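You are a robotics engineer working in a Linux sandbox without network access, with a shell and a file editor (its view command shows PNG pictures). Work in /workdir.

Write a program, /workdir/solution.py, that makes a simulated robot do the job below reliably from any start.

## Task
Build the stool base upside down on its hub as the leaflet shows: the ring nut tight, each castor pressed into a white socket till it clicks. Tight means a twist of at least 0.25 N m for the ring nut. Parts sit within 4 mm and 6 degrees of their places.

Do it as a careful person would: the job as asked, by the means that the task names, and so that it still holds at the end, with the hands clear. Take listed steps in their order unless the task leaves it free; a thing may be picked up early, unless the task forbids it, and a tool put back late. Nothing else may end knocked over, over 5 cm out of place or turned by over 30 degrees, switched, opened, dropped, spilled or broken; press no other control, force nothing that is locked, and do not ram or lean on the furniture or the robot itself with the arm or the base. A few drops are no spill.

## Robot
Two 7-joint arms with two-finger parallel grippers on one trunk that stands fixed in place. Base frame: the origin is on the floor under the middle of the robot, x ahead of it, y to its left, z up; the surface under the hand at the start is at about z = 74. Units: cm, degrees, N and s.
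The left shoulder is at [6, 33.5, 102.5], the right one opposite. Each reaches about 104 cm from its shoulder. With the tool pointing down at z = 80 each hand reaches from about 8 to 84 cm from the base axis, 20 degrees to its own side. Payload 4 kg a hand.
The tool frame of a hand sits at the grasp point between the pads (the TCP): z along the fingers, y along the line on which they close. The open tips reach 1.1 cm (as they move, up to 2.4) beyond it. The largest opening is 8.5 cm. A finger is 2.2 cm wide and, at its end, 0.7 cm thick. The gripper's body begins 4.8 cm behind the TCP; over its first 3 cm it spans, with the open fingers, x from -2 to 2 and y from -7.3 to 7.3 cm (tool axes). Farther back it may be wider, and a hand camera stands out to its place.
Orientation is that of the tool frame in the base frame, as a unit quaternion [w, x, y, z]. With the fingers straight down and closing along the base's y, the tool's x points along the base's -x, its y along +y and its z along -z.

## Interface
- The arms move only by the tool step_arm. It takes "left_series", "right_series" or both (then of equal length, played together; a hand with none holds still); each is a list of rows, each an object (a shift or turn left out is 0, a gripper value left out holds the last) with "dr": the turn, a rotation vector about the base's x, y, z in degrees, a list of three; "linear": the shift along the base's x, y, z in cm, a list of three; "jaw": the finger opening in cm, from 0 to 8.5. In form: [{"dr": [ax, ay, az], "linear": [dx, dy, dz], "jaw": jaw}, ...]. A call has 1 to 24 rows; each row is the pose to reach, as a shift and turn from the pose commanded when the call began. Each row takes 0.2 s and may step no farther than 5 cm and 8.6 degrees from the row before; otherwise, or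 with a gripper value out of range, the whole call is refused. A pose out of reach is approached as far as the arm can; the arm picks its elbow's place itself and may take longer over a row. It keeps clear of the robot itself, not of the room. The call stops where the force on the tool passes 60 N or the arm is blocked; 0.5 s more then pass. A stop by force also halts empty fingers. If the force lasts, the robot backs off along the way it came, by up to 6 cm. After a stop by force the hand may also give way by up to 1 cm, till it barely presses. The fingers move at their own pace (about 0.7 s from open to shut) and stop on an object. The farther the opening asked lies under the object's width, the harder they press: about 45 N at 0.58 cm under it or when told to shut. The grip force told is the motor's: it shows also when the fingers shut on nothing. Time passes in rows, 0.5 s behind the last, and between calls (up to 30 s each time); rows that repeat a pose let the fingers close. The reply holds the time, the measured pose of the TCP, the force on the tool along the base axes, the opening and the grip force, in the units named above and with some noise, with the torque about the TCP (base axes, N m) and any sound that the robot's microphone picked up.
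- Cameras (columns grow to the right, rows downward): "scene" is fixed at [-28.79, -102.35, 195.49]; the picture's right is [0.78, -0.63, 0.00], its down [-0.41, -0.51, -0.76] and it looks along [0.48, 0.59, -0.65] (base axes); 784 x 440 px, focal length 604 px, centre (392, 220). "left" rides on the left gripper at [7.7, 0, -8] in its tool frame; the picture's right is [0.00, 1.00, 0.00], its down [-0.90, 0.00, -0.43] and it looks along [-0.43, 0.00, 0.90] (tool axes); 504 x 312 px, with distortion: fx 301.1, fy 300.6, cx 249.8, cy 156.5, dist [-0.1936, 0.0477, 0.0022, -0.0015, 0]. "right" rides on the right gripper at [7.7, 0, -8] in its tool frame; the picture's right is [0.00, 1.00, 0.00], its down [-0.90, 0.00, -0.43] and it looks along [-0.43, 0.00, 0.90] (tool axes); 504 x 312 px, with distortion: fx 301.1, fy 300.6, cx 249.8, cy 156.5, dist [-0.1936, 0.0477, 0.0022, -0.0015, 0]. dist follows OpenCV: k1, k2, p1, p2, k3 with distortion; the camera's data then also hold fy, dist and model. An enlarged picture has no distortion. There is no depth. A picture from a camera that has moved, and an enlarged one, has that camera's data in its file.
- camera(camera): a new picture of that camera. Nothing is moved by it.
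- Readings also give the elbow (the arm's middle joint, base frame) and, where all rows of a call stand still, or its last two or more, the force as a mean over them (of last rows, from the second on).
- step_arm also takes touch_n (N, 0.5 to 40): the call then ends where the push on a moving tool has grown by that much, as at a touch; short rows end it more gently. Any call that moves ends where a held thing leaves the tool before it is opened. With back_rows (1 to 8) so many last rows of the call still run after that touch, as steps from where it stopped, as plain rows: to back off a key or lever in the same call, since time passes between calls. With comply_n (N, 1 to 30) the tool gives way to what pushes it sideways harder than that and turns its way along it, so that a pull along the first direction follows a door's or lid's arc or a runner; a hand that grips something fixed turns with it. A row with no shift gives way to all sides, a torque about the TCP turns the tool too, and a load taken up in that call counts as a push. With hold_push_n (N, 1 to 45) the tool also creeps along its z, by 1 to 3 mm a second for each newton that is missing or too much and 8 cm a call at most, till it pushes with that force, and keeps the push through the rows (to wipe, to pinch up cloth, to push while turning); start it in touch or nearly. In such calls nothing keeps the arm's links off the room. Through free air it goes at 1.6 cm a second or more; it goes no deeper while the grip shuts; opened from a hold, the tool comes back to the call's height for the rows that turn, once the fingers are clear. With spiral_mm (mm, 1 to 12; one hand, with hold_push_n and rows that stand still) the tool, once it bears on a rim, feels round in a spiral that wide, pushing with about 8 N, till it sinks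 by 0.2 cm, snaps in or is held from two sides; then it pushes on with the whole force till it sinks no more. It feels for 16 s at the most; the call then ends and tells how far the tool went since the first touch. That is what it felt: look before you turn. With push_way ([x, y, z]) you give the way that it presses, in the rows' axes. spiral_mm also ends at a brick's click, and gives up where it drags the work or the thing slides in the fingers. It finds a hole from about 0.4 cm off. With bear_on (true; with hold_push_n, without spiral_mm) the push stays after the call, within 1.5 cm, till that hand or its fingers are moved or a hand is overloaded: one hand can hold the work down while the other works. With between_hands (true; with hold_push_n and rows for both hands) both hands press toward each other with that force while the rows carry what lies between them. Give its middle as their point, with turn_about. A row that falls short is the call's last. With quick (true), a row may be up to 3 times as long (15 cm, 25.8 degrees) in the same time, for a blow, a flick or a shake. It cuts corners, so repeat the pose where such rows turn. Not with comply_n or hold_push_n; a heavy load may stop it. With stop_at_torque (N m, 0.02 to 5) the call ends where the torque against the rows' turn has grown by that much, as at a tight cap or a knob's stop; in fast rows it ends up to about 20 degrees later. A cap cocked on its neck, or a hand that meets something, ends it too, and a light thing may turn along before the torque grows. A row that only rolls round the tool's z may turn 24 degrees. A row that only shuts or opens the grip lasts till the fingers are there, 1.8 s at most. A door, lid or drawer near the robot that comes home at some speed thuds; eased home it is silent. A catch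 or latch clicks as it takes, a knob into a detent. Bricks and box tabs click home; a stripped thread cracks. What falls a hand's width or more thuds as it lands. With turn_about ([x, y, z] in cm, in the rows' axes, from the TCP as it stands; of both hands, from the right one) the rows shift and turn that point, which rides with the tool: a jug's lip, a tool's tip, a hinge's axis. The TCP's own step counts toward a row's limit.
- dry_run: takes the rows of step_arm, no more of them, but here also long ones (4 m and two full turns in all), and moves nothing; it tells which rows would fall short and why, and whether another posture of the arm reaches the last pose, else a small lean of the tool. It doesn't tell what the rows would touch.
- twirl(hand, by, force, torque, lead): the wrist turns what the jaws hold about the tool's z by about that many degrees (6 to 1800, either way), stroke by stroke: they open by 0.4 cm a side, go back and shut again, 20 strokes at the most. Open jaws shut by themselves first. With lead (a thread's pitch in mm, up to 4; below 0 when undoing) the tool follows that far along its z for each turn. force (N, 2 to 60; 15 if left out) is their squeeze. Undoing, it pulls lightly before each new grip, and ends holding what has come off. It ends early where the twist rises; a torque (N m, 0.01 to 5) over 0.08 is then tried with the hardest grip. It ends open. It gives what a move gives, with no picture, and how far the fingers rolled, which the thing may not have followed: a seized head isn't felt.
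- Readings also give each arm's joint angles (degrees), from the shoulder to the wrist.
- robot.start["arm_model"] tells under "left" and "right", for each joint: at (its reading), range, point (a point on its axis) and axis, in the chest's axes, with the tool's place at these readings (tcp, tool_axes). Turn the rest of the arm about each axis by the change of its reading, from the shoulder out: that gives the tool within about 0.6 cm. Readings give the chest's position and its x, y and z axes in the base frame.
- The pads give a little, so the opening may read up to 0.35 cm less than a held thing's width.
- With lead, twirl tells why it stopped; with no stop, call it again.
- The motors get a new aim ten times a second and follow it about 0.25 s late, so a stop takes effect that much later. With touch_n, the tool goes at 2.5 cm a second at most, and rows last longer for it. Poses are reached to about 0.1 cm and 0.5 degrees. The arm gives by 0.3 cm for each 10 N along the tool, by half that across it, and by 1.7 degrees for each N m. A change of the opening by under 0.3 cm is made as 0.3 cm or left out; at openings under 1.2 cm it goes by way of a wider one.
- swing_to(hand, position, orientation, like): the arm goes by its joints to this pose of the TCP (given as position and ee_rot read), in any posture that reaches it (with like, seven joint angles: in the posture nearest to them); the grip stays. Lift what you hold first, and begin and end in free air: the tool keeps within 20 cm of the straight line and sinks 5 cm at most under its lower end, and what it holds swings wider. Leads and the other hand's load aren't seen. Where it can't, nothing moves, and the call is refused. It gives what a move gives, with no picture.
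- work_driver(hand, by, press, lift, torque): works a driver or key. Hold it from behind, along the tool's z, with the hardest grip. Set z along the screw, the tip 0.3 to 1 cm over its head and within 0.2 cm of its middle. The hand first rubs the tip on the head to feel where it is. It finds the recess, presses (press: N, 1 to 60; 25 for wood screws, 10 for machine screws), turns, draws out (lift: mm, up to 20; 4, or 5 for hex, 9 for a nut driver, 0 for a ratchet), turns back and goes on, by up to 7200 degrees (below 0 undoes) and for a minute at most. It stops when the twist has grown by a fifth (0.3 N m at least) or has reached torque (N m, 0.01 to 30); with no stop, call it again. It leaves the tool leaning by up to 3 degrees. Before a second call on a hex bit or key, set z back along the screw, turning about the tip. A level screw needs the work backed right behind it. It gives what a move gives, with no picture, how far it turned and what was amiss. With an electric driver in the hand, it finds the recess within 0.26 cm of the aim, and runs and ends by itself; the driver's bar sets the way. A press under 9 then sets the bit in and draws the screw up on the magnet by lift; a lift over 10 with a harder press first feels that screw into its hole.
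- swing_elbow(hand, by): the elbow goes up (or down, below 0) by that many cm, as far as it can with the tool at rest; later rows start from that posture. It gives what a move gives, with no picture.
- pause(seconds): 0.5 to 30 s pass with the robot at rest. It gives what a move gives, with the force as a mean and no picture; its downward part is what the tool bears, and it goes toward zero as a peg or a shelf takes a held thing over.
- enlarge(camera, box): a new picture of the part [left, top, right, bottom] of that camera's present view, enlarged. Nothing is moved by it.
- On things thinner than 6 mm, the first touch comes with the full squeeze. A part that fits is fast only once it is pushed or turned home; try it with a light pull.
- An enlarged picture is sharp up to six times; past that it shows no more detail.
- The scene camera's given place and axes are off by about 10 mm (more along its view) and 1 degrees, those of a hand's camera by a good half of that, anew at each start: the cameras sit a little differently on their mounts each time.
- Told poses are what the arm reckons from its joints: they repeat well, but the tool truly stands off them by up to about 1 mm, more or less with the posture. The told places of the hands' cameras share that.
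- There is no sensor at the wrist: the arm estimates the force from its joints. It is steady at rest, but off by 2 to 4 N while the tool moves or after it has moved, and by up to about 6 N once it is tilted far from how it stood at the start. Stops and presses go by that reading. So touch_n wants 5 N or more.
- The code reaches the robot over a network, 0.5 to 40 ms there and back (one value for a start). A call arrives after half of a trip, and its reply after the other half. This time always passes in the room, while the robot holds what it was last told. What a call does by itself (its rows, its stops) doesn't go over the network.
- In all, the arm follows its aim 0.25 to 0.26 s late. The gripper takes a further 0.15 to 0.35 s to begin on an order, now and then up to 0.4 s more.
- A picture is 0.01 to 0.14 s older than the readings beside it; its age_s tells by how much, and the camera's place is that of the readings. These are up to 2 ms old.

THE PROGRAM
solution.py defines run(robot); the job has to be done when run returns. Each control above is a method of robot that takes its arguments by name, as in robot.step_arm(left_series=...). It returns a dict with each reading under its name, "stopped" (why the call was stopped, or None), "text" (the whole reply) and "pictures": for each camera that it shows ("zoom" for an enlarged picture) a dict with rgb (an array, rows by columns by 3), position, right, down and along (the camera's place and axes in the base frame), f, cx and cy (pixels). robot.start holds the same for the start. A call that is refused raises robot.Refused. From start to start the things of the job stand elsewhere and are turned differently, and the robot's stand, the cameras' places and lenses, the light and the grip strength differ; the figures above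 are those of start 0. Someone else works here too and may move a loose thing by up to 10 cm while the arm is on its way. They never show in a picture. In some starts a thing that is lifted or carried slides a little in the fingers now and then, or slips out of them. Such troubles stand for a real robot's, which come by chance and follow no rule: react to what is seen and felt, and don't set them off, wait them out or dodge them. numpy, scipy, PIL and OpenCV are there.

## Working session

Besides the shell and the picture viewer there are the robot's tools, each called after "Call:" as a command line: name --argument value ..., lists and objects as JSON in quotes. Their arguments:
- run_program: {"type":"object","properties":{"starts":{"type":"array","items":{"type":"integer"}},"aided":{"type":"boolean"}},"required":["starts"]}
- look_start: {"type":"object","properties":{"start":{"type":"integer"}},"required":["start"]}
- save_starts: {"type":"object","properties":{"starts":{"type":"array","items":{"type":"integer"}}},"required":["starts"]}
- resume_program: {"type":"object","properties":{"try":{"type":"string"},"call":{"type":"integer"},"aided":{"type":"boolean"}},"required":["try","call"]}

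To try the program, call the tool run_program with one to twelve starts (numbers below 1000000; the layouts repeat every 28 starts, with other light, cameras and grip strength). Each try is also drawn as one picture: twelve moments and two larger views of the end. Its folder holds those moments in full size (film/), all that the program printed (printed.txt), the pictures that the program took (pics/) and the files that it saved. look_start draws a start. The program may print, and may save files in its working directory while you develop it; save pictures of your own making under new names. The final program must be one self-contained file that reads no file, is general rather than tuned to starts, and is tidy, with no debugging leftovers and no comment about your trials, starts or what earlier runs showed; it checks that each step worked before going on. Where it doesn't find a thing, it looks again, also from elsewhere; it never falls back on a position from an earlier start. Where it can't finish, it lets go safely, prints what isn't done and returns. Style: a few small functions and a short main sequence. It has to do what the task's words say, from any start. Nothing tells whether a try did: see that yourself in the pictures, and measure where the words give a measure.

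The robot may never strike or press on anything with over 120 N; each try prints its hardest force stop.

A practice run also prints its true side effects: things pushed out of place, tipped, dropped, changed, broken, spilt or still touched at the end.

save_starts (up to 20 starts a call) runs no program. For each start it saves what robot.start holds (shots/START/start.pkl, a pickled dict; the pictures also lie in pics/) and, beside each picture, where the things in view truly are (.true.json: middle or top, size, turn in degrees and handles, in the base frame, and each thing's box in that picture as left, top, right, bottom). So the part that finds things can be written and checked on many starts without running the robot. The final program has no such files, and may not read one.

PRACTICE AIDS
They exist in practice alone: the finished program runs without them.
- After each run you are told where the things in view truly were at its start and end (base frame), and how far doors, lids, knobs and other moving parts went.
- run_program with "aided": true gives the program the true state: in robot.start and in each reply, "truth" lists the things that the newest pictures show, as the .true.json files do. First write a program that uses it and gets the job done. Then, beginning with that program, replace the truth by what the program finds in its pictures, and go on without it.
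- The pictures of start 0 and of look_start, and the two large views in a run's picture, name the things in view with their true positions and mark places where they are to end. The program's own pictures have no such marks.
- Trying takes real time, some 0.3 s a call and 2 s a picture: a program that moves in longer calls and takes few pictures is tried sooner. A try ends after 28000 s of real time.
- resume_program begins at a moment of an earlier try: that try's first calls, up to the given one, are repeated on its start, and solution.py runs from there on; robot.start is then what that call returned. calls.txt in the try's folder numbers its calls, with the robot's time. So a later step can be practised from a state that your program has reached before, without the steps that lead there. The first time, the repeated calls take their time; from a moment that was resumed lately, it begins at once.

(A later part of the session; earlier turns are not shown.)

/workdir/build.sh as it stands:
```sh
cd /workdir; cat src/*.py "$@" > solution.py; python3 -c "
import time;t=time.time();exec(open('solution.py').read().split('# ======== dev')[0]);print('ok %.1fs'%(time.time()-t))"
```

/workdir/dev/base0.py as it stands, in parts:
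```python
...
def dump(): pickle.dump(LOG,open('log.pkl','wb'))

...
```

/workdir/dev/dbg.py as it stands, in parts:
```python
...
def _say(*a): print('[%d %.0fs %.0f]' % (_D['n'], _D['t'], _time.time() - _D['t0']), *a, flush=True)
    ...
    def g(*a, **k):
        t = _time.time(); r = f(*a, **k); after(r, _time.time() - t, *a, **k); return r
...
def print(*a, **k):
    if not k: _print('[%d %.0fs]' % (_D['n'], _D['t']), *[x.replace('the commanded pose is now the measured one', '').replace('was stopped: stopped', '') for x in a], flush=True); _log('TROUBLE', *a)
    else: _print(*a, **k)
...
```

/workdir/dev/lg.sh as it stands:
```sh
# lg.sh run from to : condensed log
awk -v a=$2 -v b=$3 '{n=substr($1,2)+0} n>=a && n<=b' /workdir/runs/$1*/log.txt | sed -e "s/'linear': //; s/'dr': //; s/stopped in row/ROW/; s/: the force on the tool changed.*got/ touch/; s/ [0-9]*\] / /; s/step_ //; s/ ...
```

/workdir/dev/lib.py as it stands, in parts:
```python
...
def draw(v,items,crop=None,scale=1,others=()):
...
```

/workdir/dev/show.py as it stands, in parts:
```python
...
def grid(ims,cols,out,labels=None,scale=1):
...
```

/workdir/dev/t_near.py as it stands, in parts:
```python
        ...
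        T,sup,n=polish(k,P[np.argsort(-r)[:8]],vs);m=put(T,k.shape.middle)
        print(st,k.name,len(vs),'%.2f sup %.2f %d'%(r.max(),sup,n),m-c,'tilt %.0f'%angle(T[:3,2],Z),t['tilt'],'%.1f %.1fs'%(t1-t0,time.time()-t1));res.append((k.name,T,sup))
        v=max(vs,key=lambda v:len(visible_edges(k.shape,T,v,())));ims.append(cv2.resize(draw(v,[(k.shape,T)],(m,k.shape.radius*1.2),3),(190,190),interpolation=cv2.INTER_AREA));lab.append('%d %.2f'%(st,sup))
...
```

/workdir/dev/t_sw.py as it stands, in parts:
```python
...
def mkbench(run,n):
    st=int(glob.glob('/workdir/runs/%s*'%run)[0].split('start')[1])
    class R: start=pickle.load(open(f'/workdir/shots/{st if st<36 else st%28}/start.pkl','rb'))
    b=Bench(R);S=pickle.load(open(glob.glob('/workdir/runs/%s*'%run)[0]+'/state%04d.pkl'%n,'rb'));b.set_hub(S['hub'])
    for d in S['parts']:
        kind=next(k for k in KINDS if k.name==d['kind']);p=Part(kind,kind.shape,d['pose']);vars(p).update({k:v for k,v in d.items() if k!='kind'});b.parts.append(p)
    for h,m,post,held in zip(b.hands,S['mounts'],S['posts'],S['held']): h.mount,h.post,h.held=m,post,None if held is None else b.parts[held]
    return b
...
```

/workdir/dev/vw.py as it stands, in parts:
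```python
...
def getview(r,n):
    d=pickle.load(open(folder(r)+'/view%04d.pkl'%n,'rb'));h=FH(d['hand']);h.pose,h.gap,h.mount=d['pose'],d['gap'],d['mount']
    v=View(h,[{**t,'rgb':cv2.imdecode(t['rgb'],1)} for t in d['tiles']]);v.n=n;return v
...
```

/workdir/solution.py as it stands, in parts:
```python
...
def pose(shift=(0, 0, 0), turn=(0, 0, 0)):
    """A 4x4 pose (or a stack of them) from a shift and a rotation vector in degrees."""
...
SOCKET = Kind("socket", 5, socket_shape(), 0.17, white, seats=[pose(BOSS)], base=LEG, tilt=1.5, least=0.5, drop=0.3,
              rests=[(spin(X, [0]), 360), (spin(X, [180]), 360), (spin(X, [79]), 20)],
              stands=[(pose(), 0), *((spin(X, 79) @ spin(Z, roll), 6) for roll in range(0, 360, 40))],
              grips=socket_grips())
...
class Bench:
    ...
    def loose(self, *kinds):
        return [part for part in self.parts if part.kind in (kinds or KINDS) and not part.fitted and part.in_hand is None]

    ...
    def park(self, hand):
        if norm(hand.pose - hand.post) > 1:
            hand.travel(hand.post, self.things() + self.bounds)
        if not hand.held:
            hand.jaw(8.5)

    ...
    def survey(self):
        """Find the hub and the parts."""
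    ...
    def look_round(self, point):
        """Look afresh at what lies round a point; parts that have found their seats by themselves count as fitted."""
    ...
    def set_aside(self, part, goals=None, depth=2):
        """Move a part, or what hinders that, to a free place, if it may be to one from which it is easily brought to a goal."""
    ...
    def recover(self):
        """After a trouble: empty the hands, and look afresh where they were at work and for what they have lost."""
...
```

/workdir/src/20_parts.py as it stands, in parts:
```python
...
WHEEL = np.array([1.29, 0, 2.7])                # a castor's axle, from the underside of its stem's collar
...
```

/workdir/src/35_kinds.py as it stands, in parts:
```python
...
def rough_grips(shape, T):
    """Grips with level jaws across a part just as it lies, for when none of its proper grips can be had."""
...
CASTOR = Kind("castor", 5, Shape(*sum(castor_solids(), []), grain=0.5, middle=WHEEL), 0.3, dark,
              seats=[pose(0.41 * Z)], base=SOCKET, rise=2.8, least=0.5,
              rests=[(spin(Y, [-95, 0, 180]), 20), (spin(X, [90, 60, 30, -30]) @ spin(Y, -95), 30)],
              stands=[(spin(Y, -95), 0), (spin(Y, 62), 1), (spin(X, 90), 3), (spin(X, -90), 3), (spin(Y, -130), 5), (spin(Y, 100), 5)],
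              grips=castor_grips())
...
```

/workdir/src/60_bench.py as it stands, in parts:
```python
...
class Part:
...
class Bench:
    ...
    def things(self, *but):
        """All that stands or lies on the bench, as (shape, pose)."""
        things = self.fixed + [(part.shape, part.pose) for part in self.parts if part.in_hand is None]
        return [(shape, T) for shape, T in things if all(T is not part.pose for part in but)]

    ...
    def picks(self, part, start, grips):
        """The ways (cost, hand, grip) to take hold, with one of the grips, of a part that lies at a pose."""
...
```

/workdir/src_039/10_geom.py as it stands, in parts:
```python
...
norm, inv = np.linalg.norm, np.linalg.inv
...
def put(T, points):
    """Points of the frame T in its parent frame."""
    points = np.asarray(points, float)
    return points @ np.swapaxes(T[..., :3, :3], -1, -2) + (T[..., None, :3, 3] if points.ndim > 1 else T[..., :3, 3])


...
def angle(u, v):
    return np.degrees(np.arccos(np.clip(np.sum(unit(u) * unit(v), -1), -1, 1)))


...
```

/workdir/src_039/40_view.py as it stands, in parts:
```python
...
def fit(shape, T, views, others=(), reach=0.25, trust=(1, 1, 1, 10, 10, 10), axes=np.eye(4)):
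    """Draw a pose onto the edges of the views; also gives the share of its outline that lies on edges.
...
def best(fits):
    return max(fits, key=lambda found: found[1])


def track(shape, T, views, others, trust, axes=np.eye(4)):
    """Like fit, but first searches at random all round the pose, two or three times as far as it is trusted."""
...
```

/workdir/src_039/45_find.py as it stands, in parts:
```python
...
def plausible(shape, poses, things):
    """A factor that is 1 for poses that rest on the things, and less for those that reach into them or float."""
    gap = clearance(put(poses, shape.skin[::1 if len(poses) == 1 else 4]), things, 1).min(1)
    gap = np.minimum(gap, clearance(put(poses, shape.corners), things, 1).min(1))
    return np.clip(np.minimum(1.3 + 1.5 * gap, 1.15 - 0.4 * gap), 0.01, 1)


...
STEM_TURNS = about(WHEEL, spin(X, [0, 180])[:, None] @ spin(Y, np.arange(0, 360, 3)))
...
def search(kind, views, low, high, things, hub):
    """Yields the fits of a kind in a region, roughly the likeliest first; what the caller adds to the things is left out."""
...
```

```bash
cd /workdir/dev; bash lg.sh 041_start115 1108 1335 200 | grep -v "spot \(plate\|ring\|leg\|sock\)" | head -70
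```

```text
[1108 0s FETCH castor
[1109 1484s r swing 0 -> [90.11 -5.75 92.95] g 8.5 F [-2.6 -0.7 -0.3] q [ 15 64 1 33 -15 45 22] 
[1110 1486s r 3 {[0.63, 0.22, -8.54], [-0.12, -0.35, 0.08]} -> [90.8 -5.48 84.7 ] g 8.5 F [-3.1 -1.5 1.1] q 
[1117 1488s track inspect castor [1115] sup 0.10 moved [ 0.05 -0.08 0.01] [-0.1 -0.2 -1.6]
[1118 1490s r 3 {[-0.53, -0.14, 8.54], [0.0, 0.0, 0.0]} -> [90.13 -5.57 92.82] g 8.5 F [-2.8 -0.9 0.3] q 
[1119 1500s r swing 0 -> [ 75.9 -10.57 98.23] g 8.5 F [-1. -0.2 -0.9] q [ 29 57 47 35 -42 83 -164] 
[1120 1500s r 1 {[1.69, 0.53, 0.01], [0.2, 0.25, -0.18]} -> [77.6 -9.98 98.3 ] g 8.5 F [-2.4 0.4 -0.8] q 
[1126 1502s r 1 {[-1.84, -0.57, 0.0], [0.0, 0.0, 0.0]} -> [ 75.73 -10.57 98.2 ] g 8.5 F [-1.5 0.2 -0.2] q 
[1127 1518s r swing 0 -> [74.22 -2.43 96.86] g 8.5 F [-1.8 -1.4 -0.4] q [ 29 56 0 33 12 76 139] 
[1128 1519s r 1 {[0.76, 0.46, -0.02], [-0.14, -0.18, 0.22]} -> [74.95 -1.9 96.81] g 8.5 F [-1.5 -0.7 1. ] q 
[1134 1529s r swing 0 -> [ 83.45 -4.88 101.42] g 8.5 F [-2.2 -1.2 -0.7] q [ 25 55 1 36 16 58 -29] 
[1139 1530s spot castor 8s []
[1140 1542s r swing 0 -> [ 56.34 -32.88 109.71] g 8.5 F [ 0.4 -1.6 -0.5] q [-17 23 1 75 -31 83 -85] 
[1141 1547s l swing 0 -> [68.32 8.55 99.43] g 8.5 F [ 1. -0.8 0.9] q [ 29 47 24 47 -20 79 -162] 
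[1147 1564s l swing 0 -> [66.45 0.04 99.44] g 8.5 F [-0.2 -1.5 1.5] q [ 31 53 -2 34 8 86 138] 
[1153 1574s l swing 0 -> [ 76.04 2.13 102.39] g 8.5 F [ 0.7 -2.7 0.6] q [ 29 52 1 34 11 71 -30] 
[1158 1575s spot castor 8s []
[1159 1587s l swing 0 -> [ 56.36 36.69 109.76] g 8.5 F [ 1.7 -2.1 0.3] q [-21 25 2 72 -31 86 -82] 
[1160 1591s r swing 0 -> [ 70.29 -27.24 100.46] g 8.5 F [-2.4 -0.1 -1.2] q [ 5 47 2 42 -4 87 -153] 
[1166 1606s r swing 0 -> [ 69.54 -12.72 99.41] g 8.5 F [-1.9 -0.4 -0.6] q [ 22 53 -2 33 10 91 108] 
[1167 1607s r 1 {[1.71, 0.7, 0.05], [0.25, 0.01, 0.11]} -> [ 71.29 -12. 99.55] g 8.5 F [-0.8 -0.4 -0.4] q 
[1173 1609s r 1 {[-1.67, -0.67, 0.0], [0.0, 0.0, 0.0]} -> [ 69.58 -12.7 99.45] g 8.5 F [ 0. -0.4 -0.8] q 
[1174 1616s r swing 0 -> [ 78.44 -21.88 102.64] g 8.5 F [-1.6 -0.1 0. ] q [ 11 48 1 41 3 71 -10] 
[1179 1616s spot castor 6s []
[1180 1628s r swing 0 -> [ 56.3 -32.89 109.72] g 8.5 F [-0.7 -0.5 -1.5] q [-16 23 3 75 -32 83 -85] 
[1181 1632s l swing 0 -> [ 70.16 31.43 100.51] g 8.5 F [ 1.3 -3.6 -0.4] q [ 2 46 4 44 -5 86 -149] 
[1187 1647s l swing 0 -> [ 70.37 19.45 100.45] g 8.5 F [ 0.5 -1.7 -0.4] q [ 13 52 -1 33 5 92 127] 
[1188 1648s l 1 {[0.89, -0.24, 0.04], [-0.22, 0.05, 0.22]} -> [ 71.36 19.16 100.6 ] g 8.5 F [ 1.6 -3. 0. ] q 
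[1194 1657s l swing 0 -> [ 78.36 26.08 102.6 ] g 8.5 F [ 0.9 -1.9 1.7] q [ 7 47 1 43 2 70 -6] 
[1199 1658s spot castor 6s []
[1200 1673s l swing 0 -> [ 46.23 7.41 100.47] g 8.5 F [ 0.9 -2.6 0.5] q [ 5 28 -43 86 21 70 160] 
[1206 1679s l swing 0 -> [ 48.63 -6.18 100.47] g 8.5 F [ 1.5 -1.6 -0.3] q [44 40 -2 57 5 84 84] 
[1212 1684s l swing 0 -> [ 51.22 -1.5 113.46] g 8.5 F [ 0.1 -2.7 0.8] q [42 21 0 68 10 72 19] 
[1213 1688s l swing 0 -> [ 54.43 2.11 102.62] g 8.5 F [ 1.5 -0.9 0.1] q [ 40 26 0 80 15 59 -45] 
[1218 1689s spot castor 13s []
[1219 1705s l swing 0 -> [ 56.31 36.68 109.74] g 8.5 F [ 0.6 -1.4 0.5] q [-21 25 3 72 -32 86 -82] 
[1220 1709s r swing 0 -> [ 46.32 -27.28 100.49] g 8.5 F [-0.4 0.4 -2. ] q [ 10 13 4 100 -3 63 -155] 
[1226 1724s r swing 0 -> [ 50.17 -12.72 100.45] g 8.5 F [-1.7 0.5 -1.6] q [26 26 -1 81 5 73 90] 
[1232 1731s r swing 0 -> [ 54.45 -21.88 102.66] g 8.5 F [-2.4 0.1 -1.7] q [ 16 14 0 98 7 49 -20] 
[1237 1732s spot castor 9s []
[1238 1748s r swing 0 -> [ 69.51 -50.98 100.46] g 8.5 F [-1.7 -0.9 -1. ] q [ -17 52 3 33 -6 92 -132] 
[1239 1749s r 1 {[0.79, -0.28, 0.03], [-0.07, -0.13, 0.06]} -> [ 70.35 -51.31 100.62] g 8.5 F [-2.5 -0.1 -0.4] q 
[1245 1764s r swing 0 -> [ 71.87 -37.64 100.51] g 8.5 F [-2.4 0.5 -1.9] q [ -3 52 -2 33 5 92 132] 
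[1246 1765s r 1 {[0.82, -0.05, -0.02], [0.06, 0.02, -0.05]} -> [ 72.69 -37.72 100.46] g 8.5 F [-2. -0.2 -0.4] q 
[1252 1773s r swing 0 -> [ 78.54 -45.91 102.7 ] g 8.5 F [-2. 0.8 -2.1] q [-12 49 0 39 -4 73 12] 
[1257 1774s spot castor 6s []
[1258 1786s r swing 0 -> [ 56.36 -32.89 109.76] g 8.5 F [-1.5 -2.9 -0.2] q [-16 23 3 75 -32 83 -85] 
[1259 1790s l swing 0 -> [ 46.18 31.41 100.45] g 8.5 F [ 1.5 -2.2 0.1] q [ 3 12 4 100 -4 63 -148] 
[1265 1804s l swing 0 -> [ 50.11 16.81 100.49] g 8.5 F [ 2.1 -0.8 -0.5] q [23 24 0 85 5 71 95] 
[1271 1812s l swing 0 -> [ 54.36 26.04 102.59] g 8.5 F [ 0.2 -3.4 0.3] q [ 12 12 2 100 4 48 -12] 
[1276 1812s spot castor 12s []
[1277 1829s l swing 0 -> [ 56.33 36.67 109.68] g 8.5 F [ 1. -3.1 -1.1] q [-22 25 1 72 -31 86 -82] 
[1278 1831s r swing 0 -> [ 46.31 -51.31 100.54] g 8.5 F [-2.3 0.4 -1.8] q [ -26 19 2 92 -5 67 -120] 
[1284 1845s r swing 0 -> [ 50.26 -36.71 100.55] g 8.5 F [-1.2 0.9 0. ] q [ -3 19 -1 91 4 68 120] 
[1290 1852s r swing 0 -> [ 54.49 -45.98 102.63] g 8.5 F [-1.7 0.5 -2.1] q [-19 14 0 97 -9 49 24] 
[1295 1853s spot castor 9s []
[1296 1868s r swing 0 -> [ 56.43 -32.88 109.77] g 8.5 F [-1.7 -1.4 -1.1] q [-18 24 1 75 -31 83 -85] 
[1297 1871s l swing 0 -> [ 68.92 53.63 100.51] g 8.5 F [ 1.9 -2.3 -0.1] q [ -20 52 0 33 -3 92 -140] 
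[1303 1887s l swing 0 -> [ 71.53 41.8 100.5 ] g 8.5 F [ 1.3 -2.8 -0.7] q [ -7 52 -2 33 5 92 136] 
[1304 1888s l 1 {[1.01, 0.09, -0.01], [0.14, -0.14, 0.05]} -> [ 72.54 41.89 100.46] g 8.5 F [ 2.4 -2.9 -1.1] q 
[1310 1896s l swing 0 -> [ 78.34 50.08 102.6 ] g 8.5 F [ 2.1 -3.7 0.9] q [-15 50 2 35 -7 74 17] 
[1315 1897s spot castor 4s []
[1316 1909s l swing 0 -> [ 46.12 55.4 100.5 ] g 8.5 F [ 1.2 -2.4 -0.1] q [ -32 21 -1 88 -4 69 -117] 
[1322 1923s l swing 0 -> [ 50.09 40.78 100.47] g 8.5 F [ 2.6 -3. 0.8] q [ -8 19 -1 91 4 67 126] 
[1328 1930s l swing 0 -> [ 54.34 50.04 102.65] g 8.5 F [ 1.1 -3.5 1.1] q [-24 16 0 95 -11 51 30] 
[1333 1930s spot castor 6s []
[1333 1930s TROUBLE fit_castor: a castor is missing
[1335 1939s FETCH castor
```

```bash
cd /workdir/dev; python vw.py 041_start115 ../v/a.png 1115r 1125r 1133r 1139r 1146r 1158r
```

```text
(no output)
```

View /workdir/v/a.png

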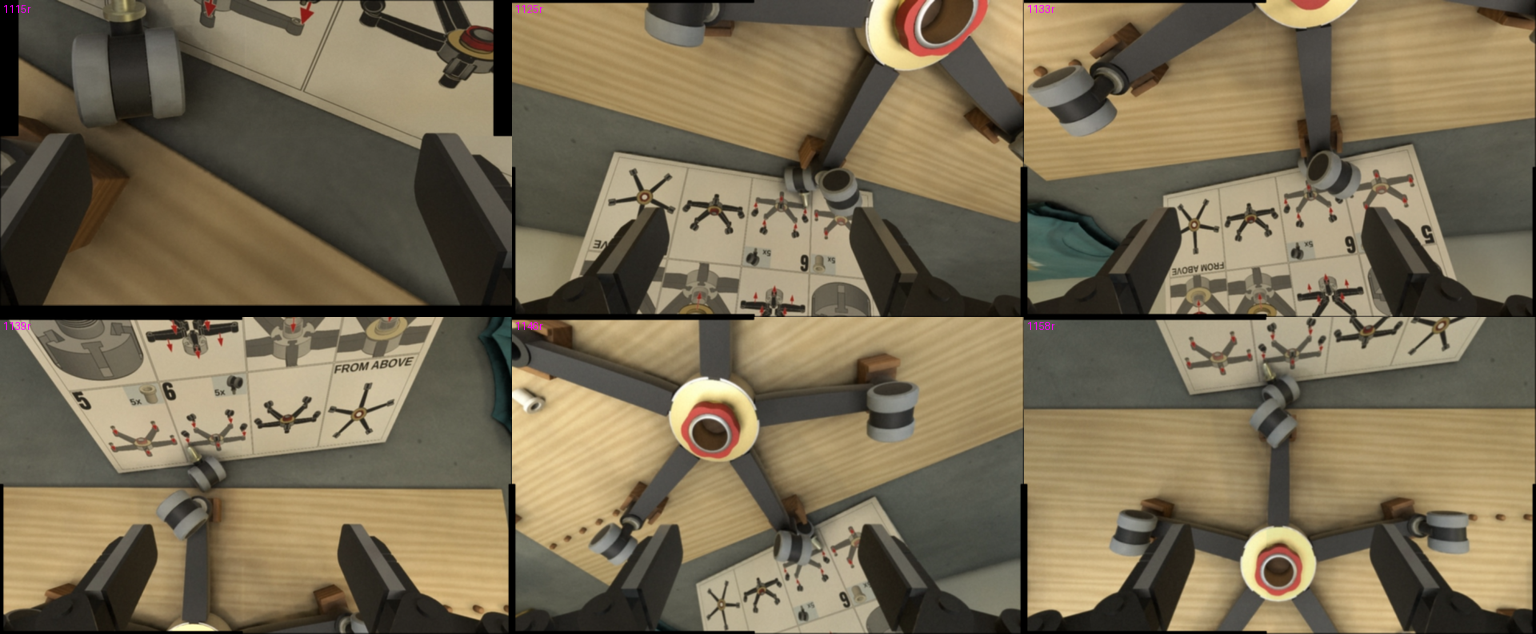

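```bash
cd /workdir/dev; cat > t_hid.py <<'E'
from vw import *
from t_sw import mkbench
b=mkbench('041_start115',1108)
b.parts=[p for p in b.parts if p.fitted]
for ns in ((1125,1133,1139),(1146,1152,1158),(1139,)):
    views=[getview('041_start115',n) for n in ns]
    spot=np.array([91.7,-4.9,74.9])
    t=time.time()
    for T,s in islice(search(CASTOR,views,spot-(19,19,0),spot+(19,19,7.5),b.things(),b.hub),10):
        m=put(T,WHEEL)
        if norm(m[:2]-(91,1))<5: print(ns,m,'%.2f'%s,'tilt %.0f'%angle(T[:3,2],Z),'raw %.2f'%fit(CASTOR.shape,T,views,b.things(),.1)[1],plausible(CASTOR.shape,T[None],b.things()));best_T=T
    print(time.time()-t)
views=[getview('041_start115',n) for n in (1115,1125,1139,1158)]
T=best_T
T,s=best(track(CASTOR.shape,T@S,views,b.things(),(.5,.5,.5,8,8,8)) for S in STEM_TURNS.reshape(-1,4,4)[::10]);print(put(T,WHEEL),s,angle(T[:3,2],Z))
pickle.dump(T,open('/tmp/hid.pkl','wb'))
c=Part(CASTOR,CASTOR.shape,T);b.parts.append(c)
grid([cv2.resize(draw(v,[(c.shape,c.pose)],(c.middle,6),2),(400,400)) for v in views],4,'../v/a.png',list('abcd'),1)
for k in range(2):
    print('proper',len(b.picks(c,T,CASTOR.grips)),'rough',len(b.picks(c,T,list(rough_grips(c.shape,T)))))
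    b.parts=[p for p in b.parts if p is c or p.kind is not CASTOR]
E
python t_hid.py
```

```text
(1125, 1133, 1139) [92.52  1.16 76.8 ] 0.50 tilt 81 raw 0.49 [1.]
12.608588218688965
(1146, 1152, 1158) [88.06  2.81 82.34] 0.00 tilt 109 raw 0.32 [0.01]
16.0438449382782
(1139,) [86.35  2.74 77.63] 0.00 tilt 88 raw 0.47 [0.01]
(1139,) [91.24  1.1  78.44] 0.59 tilt 75 raw 0.67 [0.99]
3.98646879196167
[91.66  1.44 77.09] 0.4563953488372093 13.52655168949603
proper 0 rough 0
proper 0 rough 0
```

```bash
cd /workdir; cat > dev/x_rough.py <<'E'


# ======== dev experiment: forced rough grips
_rg = rough_grips
def rough_grips(shape, T):
    least = 4.9 if shape is CASTOR.shape else 0
    return [g for g in _rg(shape, T) if g.width > least and angle((T @ g.pose)[:3, 2], -Z) > 25]
def _run(robot):
    b = Bench(robot); b.survey()
    for part in b.loose(CASTOR)[:4] + b.loose(SOCKET)[:1]:
        if part not in b.parts: continue
        kind, keep = part.kind, part.kind.grips
        _picks = Bench.picks
        Bench.picks = lambda s, p, start, grips: [] if grips is keep else _picks(s, p, start, grips)
        _take = Bench.take
        def take(s, hand, p, grip):
            try: _take(s, hand, p, grip)
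            finally: _say('  take', p.kind.name, 'width %.2f open %.2f gap %.2f' % (grip.width, grip.opening, hand.gap), 'lean %.0f' % angle(hand.pose[:3, 2], -Z))
        Bench.take = take
        try:
            was = part.middle; r = b.set_aside(part); _say('aside', kind.name, r, was, '->', part.middle)
            if part in b.parts and part.handled:
                p0 = part.middle; b.look_round(p0); _say('   seen', min(norm(p.middle - p0) for p in b.loose(kind)).round(1))
        except Trouble as t:
            _say('trouble', t); b.recover()
        Bench.picks, Bench.take = _picks, _take
    for h in b.hands: b.park(h)
E
bash build.sh dev/dbg.py dev/x_rough.py
```

```text
ok 4.3s
```

Call:
run_program --starts '[1,3,4]' --aided true

```text
start 1: the program ran to its end; ended at 491 s after 289 calls; force stops 0; side effects: none; picture: runs/042_start1/film.png
truly, at the start (base frame, cm): stool leg middle [50.2, 44.8, 77.8], turned 90.0 degrees; white socket middle [78.6, -13.6, 76.1], turned -70.0 degrees; stool leg middle [56.3, 44.8, 77.8], turned 90.0 degrees; white socket middle [71.6, -15.7, 76.1], turned 69.0 degrees; stool leg middle [62.4, 44.8, 77.8], turned 90.0 degrees; white socket middle [83.1, -13.5, 76.1], turned -175.0 degrees; stool leg middle [84.5, 25.9, 76.8], turned -90.0 degrees; white socket middle [77.7, -37.4, 75.2], turned 62.0 degrees; stool leg middle [78.1, 47.1, 76.8], turned 30.0 degrees; white socket middle [76.5, -32.4, 76.1], turned 171.0 degrees; clamp plate middle [53.0, -14.5, 75.4], turned -8.0 degrees; stool castor middle [45.5, -35.7, 76.0], turned 44.0 degrees; stool castor middle [60.1, -25.9, 76.9], turned -13.0 degrees; stool castor middle [62.3, -2.9, 76.9], turned -70.0 degrees; stool castor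 middle [68.7, -22.5, 76.9], turned -94.0 degrees; stool castor middle [65.1, -37.0, 76.0], turned -124.0 degrees
truly, at the end (base frame, cm): stool leg middle [50.2, 44.8, 77.8], turned 90.0 degrees; white socket middle [78.6, -13.6, 76.1], turned -70.0 degrees; stool leg middle [56.3, 44.8, 77.8], turned 90.0 degrees; white socket middle [71.6, -15.7, 76.1], turned 69.0 degrees; stool leg middle [62.4, 44.8, 77.8], turned 90.0 degrees; white socket middle [83.1, -13.5, 76.1], turned -175.0 degrees; stool leg middle [84.5, 25.9, 76.8], turned -90.0 degrees; white socket middle [77.7, -37.4, 75.2], turned 62.0 degrees; stool leg middle [78.1, 47.1, 76.8], turned 30.0 degrees; white socket middle [61.4, 27.0, 76.1], turned -156.0 degrees; clamp plate middle [53.0, -14.5, 75.4], turned -8.0 degrees; stool castor middle [49.4, -42.0, 76.0], turned 44.0 degrees; stool castor middle [60.1, -25.9, 76.9], turned -13.0 degrees; stool castor middle [53.9, 11.6, 76.9], turned 160.0 degrees; stool castor middle [68.7, -22.5, 76.9], turned -94.0 degrees; stool castor middle [62.6, -6.3, 76.9], turned 170.0 degrees
[101 195s 211] survey [67.47 11.99 79.04] r[ 0.   0.  -0.1] [1, 1, 5, 5, 5] drift [0.02 0.02 0.01] [-0.06 -0.06 -0.11]
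[129 235s 260] look_for castor [ 46.42 -34.63  76.14]
[129 235s 260] aside castor True [ 46.42 -34.63  76.14] -> [ 46.42 -34.63  76.14]
[138 250s 280] aside castor True [ 68.62 -23.71  77.08] -> [ 68.66 -23.6   76.95]
[154 272s 305]   take castor width 4.97 open 6.27 gap 4.22 lean 24
[167 293s 336] aside castor True [62.61 -4.15 77.11] -> [52.5  12.04 77.55]
[190 328s 371]    seen 0.4
[206 361s 406]   take castor width 5.00 open 6.30 gap 4.22 lean 28
[219 382s 437] aside castor True [ 64.51 -38.04  76.17] -> [61.45 -5.93 77.49]
[239 412s 469]    seen 0.3
[254 437s 499]   take socket width 2.29 open 3.59 gap 2.26 lean 30
[267 452s 520] aside socket True [ 76.41 -32.27  76.37] -> [61.55 26.95 76.32]
[288 486s 551]    seen 0.2
[289 491s 555] end [0, 0, 0, 0, 0] aside ccccs presses None

start 3: the program ran to its end; ended at 666 s after 357 calls; force stops 0; side effects: none; picture: runs/042_start3/film.png
truly, at the start (base frame, cm): stool leg middle [50.2, 34.8, 77.8], turned 90.0 degrees; white socket middle [67.7, -22.4, 76.1], turned -1.0 degrees; stool leg middle [56.3, 34.8, 77.8], turned 90.0 degrees; white socket middle [73.2, -22.2, 76.1], turned 102.0 degrees; stool leg middle [62.4, 34.8, 77.8], turned 90.0 degrees; white socket middle [68.7, -27.1, 76.1], turned -97.0 degrees; stool leg middle [81.0, 14.3, 76.8], turned -135.0 degrees; white socket middle [79.5, -41.6, 76.1], turned -6.0 degrees; stool leg middle [73.8, 35.4, 77.8], turned 76.0 degrees; white socket middle [63.6, -15.9, 76.1], turned -63.0 degrees; clamp plate middle [54.5, -22.8, 75.4], turned -90.0 degrees; stool castor middle [61.4, -9.5, 76.9], turned -12.0 degrees; stool castor middle [56.3, -32.0, 77.8], turned -63.0 degrees; stool castor middle [67.2, -46.5, 76.0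], turned -171.0 degrees; stool castor middle [81.2, -33.2, 76.9], turned 58.0 degrees; stool castor middle [64.8, -35.5, 76.9], turned -29.0 degrees
truly, at the end (base frame, cm): stool leg middle [50.2, 34.8, 77.8], turned 90.0 degrees; white socket middle [67.7, -22.4, 76.1], turned -1.0 degrees; stool leg middle [56.3, 34.8, 77.8], turned 90.0 degrees; white socket middle [73.2, -22.2, 76.1], turned 102.0 degrees; stool leg middle [62.4, 34.8, 77.8], turned 90.0 degrees; white socket middle [64.6, -28.1, 76.1], turned 128.0 degrees; stool leg middle [81.0, 14.3, 76.8], turned -135.0 degrees; white socket middle [79.5, -41.6, 76.1], turned -6.0 degrees; stool leg middle [73.8, 35.4, 77.8], turned 76.0 degrees; white socket middle [63.6, -15.9, 76.1], turned -63.0 degrees; clamp plate middle [54.5, -22.8, 75.4], turned -90.0 degrees; stool castor middle [61.4, -9.5, 76.9], turned -12.0 degrees; stool castor middle [51.9, 1.0, 76.4], turned 61.0 degrees; stool castor middle [54.3, 20.6, 76.9], turned -34.0 degrees; stool castor middle [78.6, -7.0, 76.9], turned 6.0 degrees; stool castor middle [60.8, 15.8, 76.9], turned 67.0 degrees
[102 219s 232] survey [67.5   2.01 79.01] r[0.  0.  0.2] [1, 1, 5, 5, 5] drift [-0.07 -0.07 -0.14] [0.2  0.07 0.09]
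[117 248s 270]   take castor width 5.13 open 6.43 gap 5.08 lean 40
[130 269s 300] aside castor True [ 56.46 -32.55  79.01] -> [52.52  1.99 77.04]
[151 306s 337]    seen 0.1
[167 339s 373]   take castor width 5.54 open 6.84 gap 5.36 lean 34
[183 355s 398] aside castor True [ 65.95 -36.09  76.88] -> [61.47 16.94 76.95]
[204 397s 439]    seen 0.1
[220 427s 471]   take castor width 5.06 open 6.36 gap 4.25 lean 32
[233 445s 500] aside castor True [ 81.78 -31.99  76.95] -> [79.56 -6.91 76.86]
[254 484s 538]    seen 0.4
[270 510s 566]   take castor width 5.45 open 6.75 gap 5.36 lean 32
[286 528s 597] aside castor True [ 65.88 -46.71  76.06] -> [55.44 20.03 76.99]
[307 572s 638]    seen 0.1
[323 608s 678]   take socket width 2.30 open 3.60 gap 2.20 lean 30
[336 630s 709] aside socket True [ 68.45 -26.96  76.25] -> [ 64.62 -28.06  76.32]
[356 659s 736]    seen 0.1
[357 666s 741] end [0, 0, 0, 0, 0] aside ccccs presses None

start 4: the program ran to its end; ended at 561 s after 288 calls; force stops 0; side effects: star castor5 on the floor; picture: runs/042_start4/film.png
truly, at the start (base frame, cm): stool leg middle [47.7, 30.6, 77.4], turned 66.0 degrees; white socket middle [78.2, -33.4, 76.1], turned -119.0 degrees; stool leg middle [56.3, 29.8, 77.8], turned 90.0 degrees; white socket middle [76.5, -25.5, 76.1], turned 34.0 degrees; stool leg middle [63.6, 24.1, 76.8], turned -103.0 degrees; white socket middle [84.2, -27.4, 76.1], turned -139.0 degrees; stool leg middle [84.7, 21.2, 76.8], turned 72.0 degrees; white socket middle [77.8, -44.5, 76.1], turned -10.0 degrees; stool leg middle [74.6, 29.8, 77.8], turned 90.0 degrees; white socket middle [83.0, -46.1, 76.1], turned -156.0 degrees; clamp plate middle [54.5, -27.8, 75.4], turned -90.0 degrees; stool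 castor middle [51.8, -52.4, 77.2], turned -170.0 degrees; stool castor middle [46.4, -51.5, 76.0], turned 48.0 degrees; stool castor middle [66.3, -51.0, 76.1], turned -122.0 degrees; stool castor middle [58.8, -38.2, 78.4], turned 0.0 degrees; stool castor middle [45.9, -37.8, 76.0], turned -111.0 degrees
truly, at the end (base frame, cm): stool leg middle [47.7, 30.6, 77.4], turned 66.0 degrees; white socket middle [64.5, 9.0, 76.1], turned -82.0 degrees; stool leg middle [56.3, 29.8, 77.8], turned 90.0 degrees; white socket middle [76.5, -25.5, 76.1], turned 34.0 degrees; stool leg middle [63.6, 24.1, 76.8], turned -103.0 degrees; white socket middle [84.2, -27.4, 76.1], turned -139.0 degrees; stool leg middle [84.7, 21.2, 76.8], turned 72.0 degrees; white socket middle [77.8, -44.5, 76.1], turned -10.0 degrees; stool leg middle [74.6, 29.8, 77.8], turned 90.0 degrees; white socket middle [83.0, -46.1, 76.1], turned -156.0 degrees; clamp plate middle [54.5, -27.8, 75.4], turned -90.0 degrees; stool castor middle [51.8, -52.4, 77.2], turned -170.0 degrees; stool castor middle [46.4, -51.5, 76.0], turned 48.0 degrees; stool castor middle [63.3, -17.4, 76.9], turned -156.0 degrees; stool castor middle [51.9, -4.5, 76.2], turned 55.0 degrees; stool castor middle [-31.3, -31.0, 1.3], turned -30.0 degrees
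[103 220s 229] survey [67.49 -3.05 79.04] r[ 0.   0.  -0.1] [1, 1, 5, 5, 5] drift [ 0.09 -0.06 -0.03] [-0.07  0.19  0.04]
[103 220s 256] aside castor False [ 47.34 -50.72  76.11] -> [ 47.34 -50.72  76.11]
[118 273s 314]   take castor width 4.99 open 6.29 gap 4.25 lean 40
[131 292s 344] aside castor True [ 58.95 -38.3   79.82] -> [52.53 -2.97 77.38]
[151 319s 372]    seen 0.8
[168 348s 402]   take castor width 4.93 open 6.23 gap 4.21 lean 30
[181 366s 431] aside castor True [ 65.56 -52.15  76.16] -> [ 61.52 -18.    77.07]
[201 402s 468]    seen 0.5
[215 426s 496]   take castor width 5.66 open 6.96 gap 4.39 lean 35
[215 426s 496] trouble the right hand was stopped: stopped in row 3 (right hand): the held thing left the tool; the commanded pose is now the measured one
[253 503s 591]   take socket width 2.29 open 3.59 gap 2.23 lean 30
[266 517s 612] aside socket True [ 78.02 -33.57  76.27] -> [64.5   8.91 76.33]
[287 550s 650]    seen 0.1
[288 561s 658] end [0, 0, 0, 0, 0] aside ccs presses None
```

```bash
cd /workdir; bash build.sh; cp solution.py v/final_b.py; rm -rf src_043; cp -r src src_043; python -m pyflakes solution.py 2>&1 | head; grep -n "open(\|pickle\|truth\|print(" solution.py; awk 'length>150' solution.py | wc -l; wc -l solution.py
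```

```text
ok 4.8s
python3.13: No module named pyflakes
1766:            print(f"{step.__name__}: {trouble}")
1780:        print("The stool base is built.")
1783:        print(f"Gave up, as {trouble}. Not fitted: {', '.join(left)}.")
1
1788 solution.py
```

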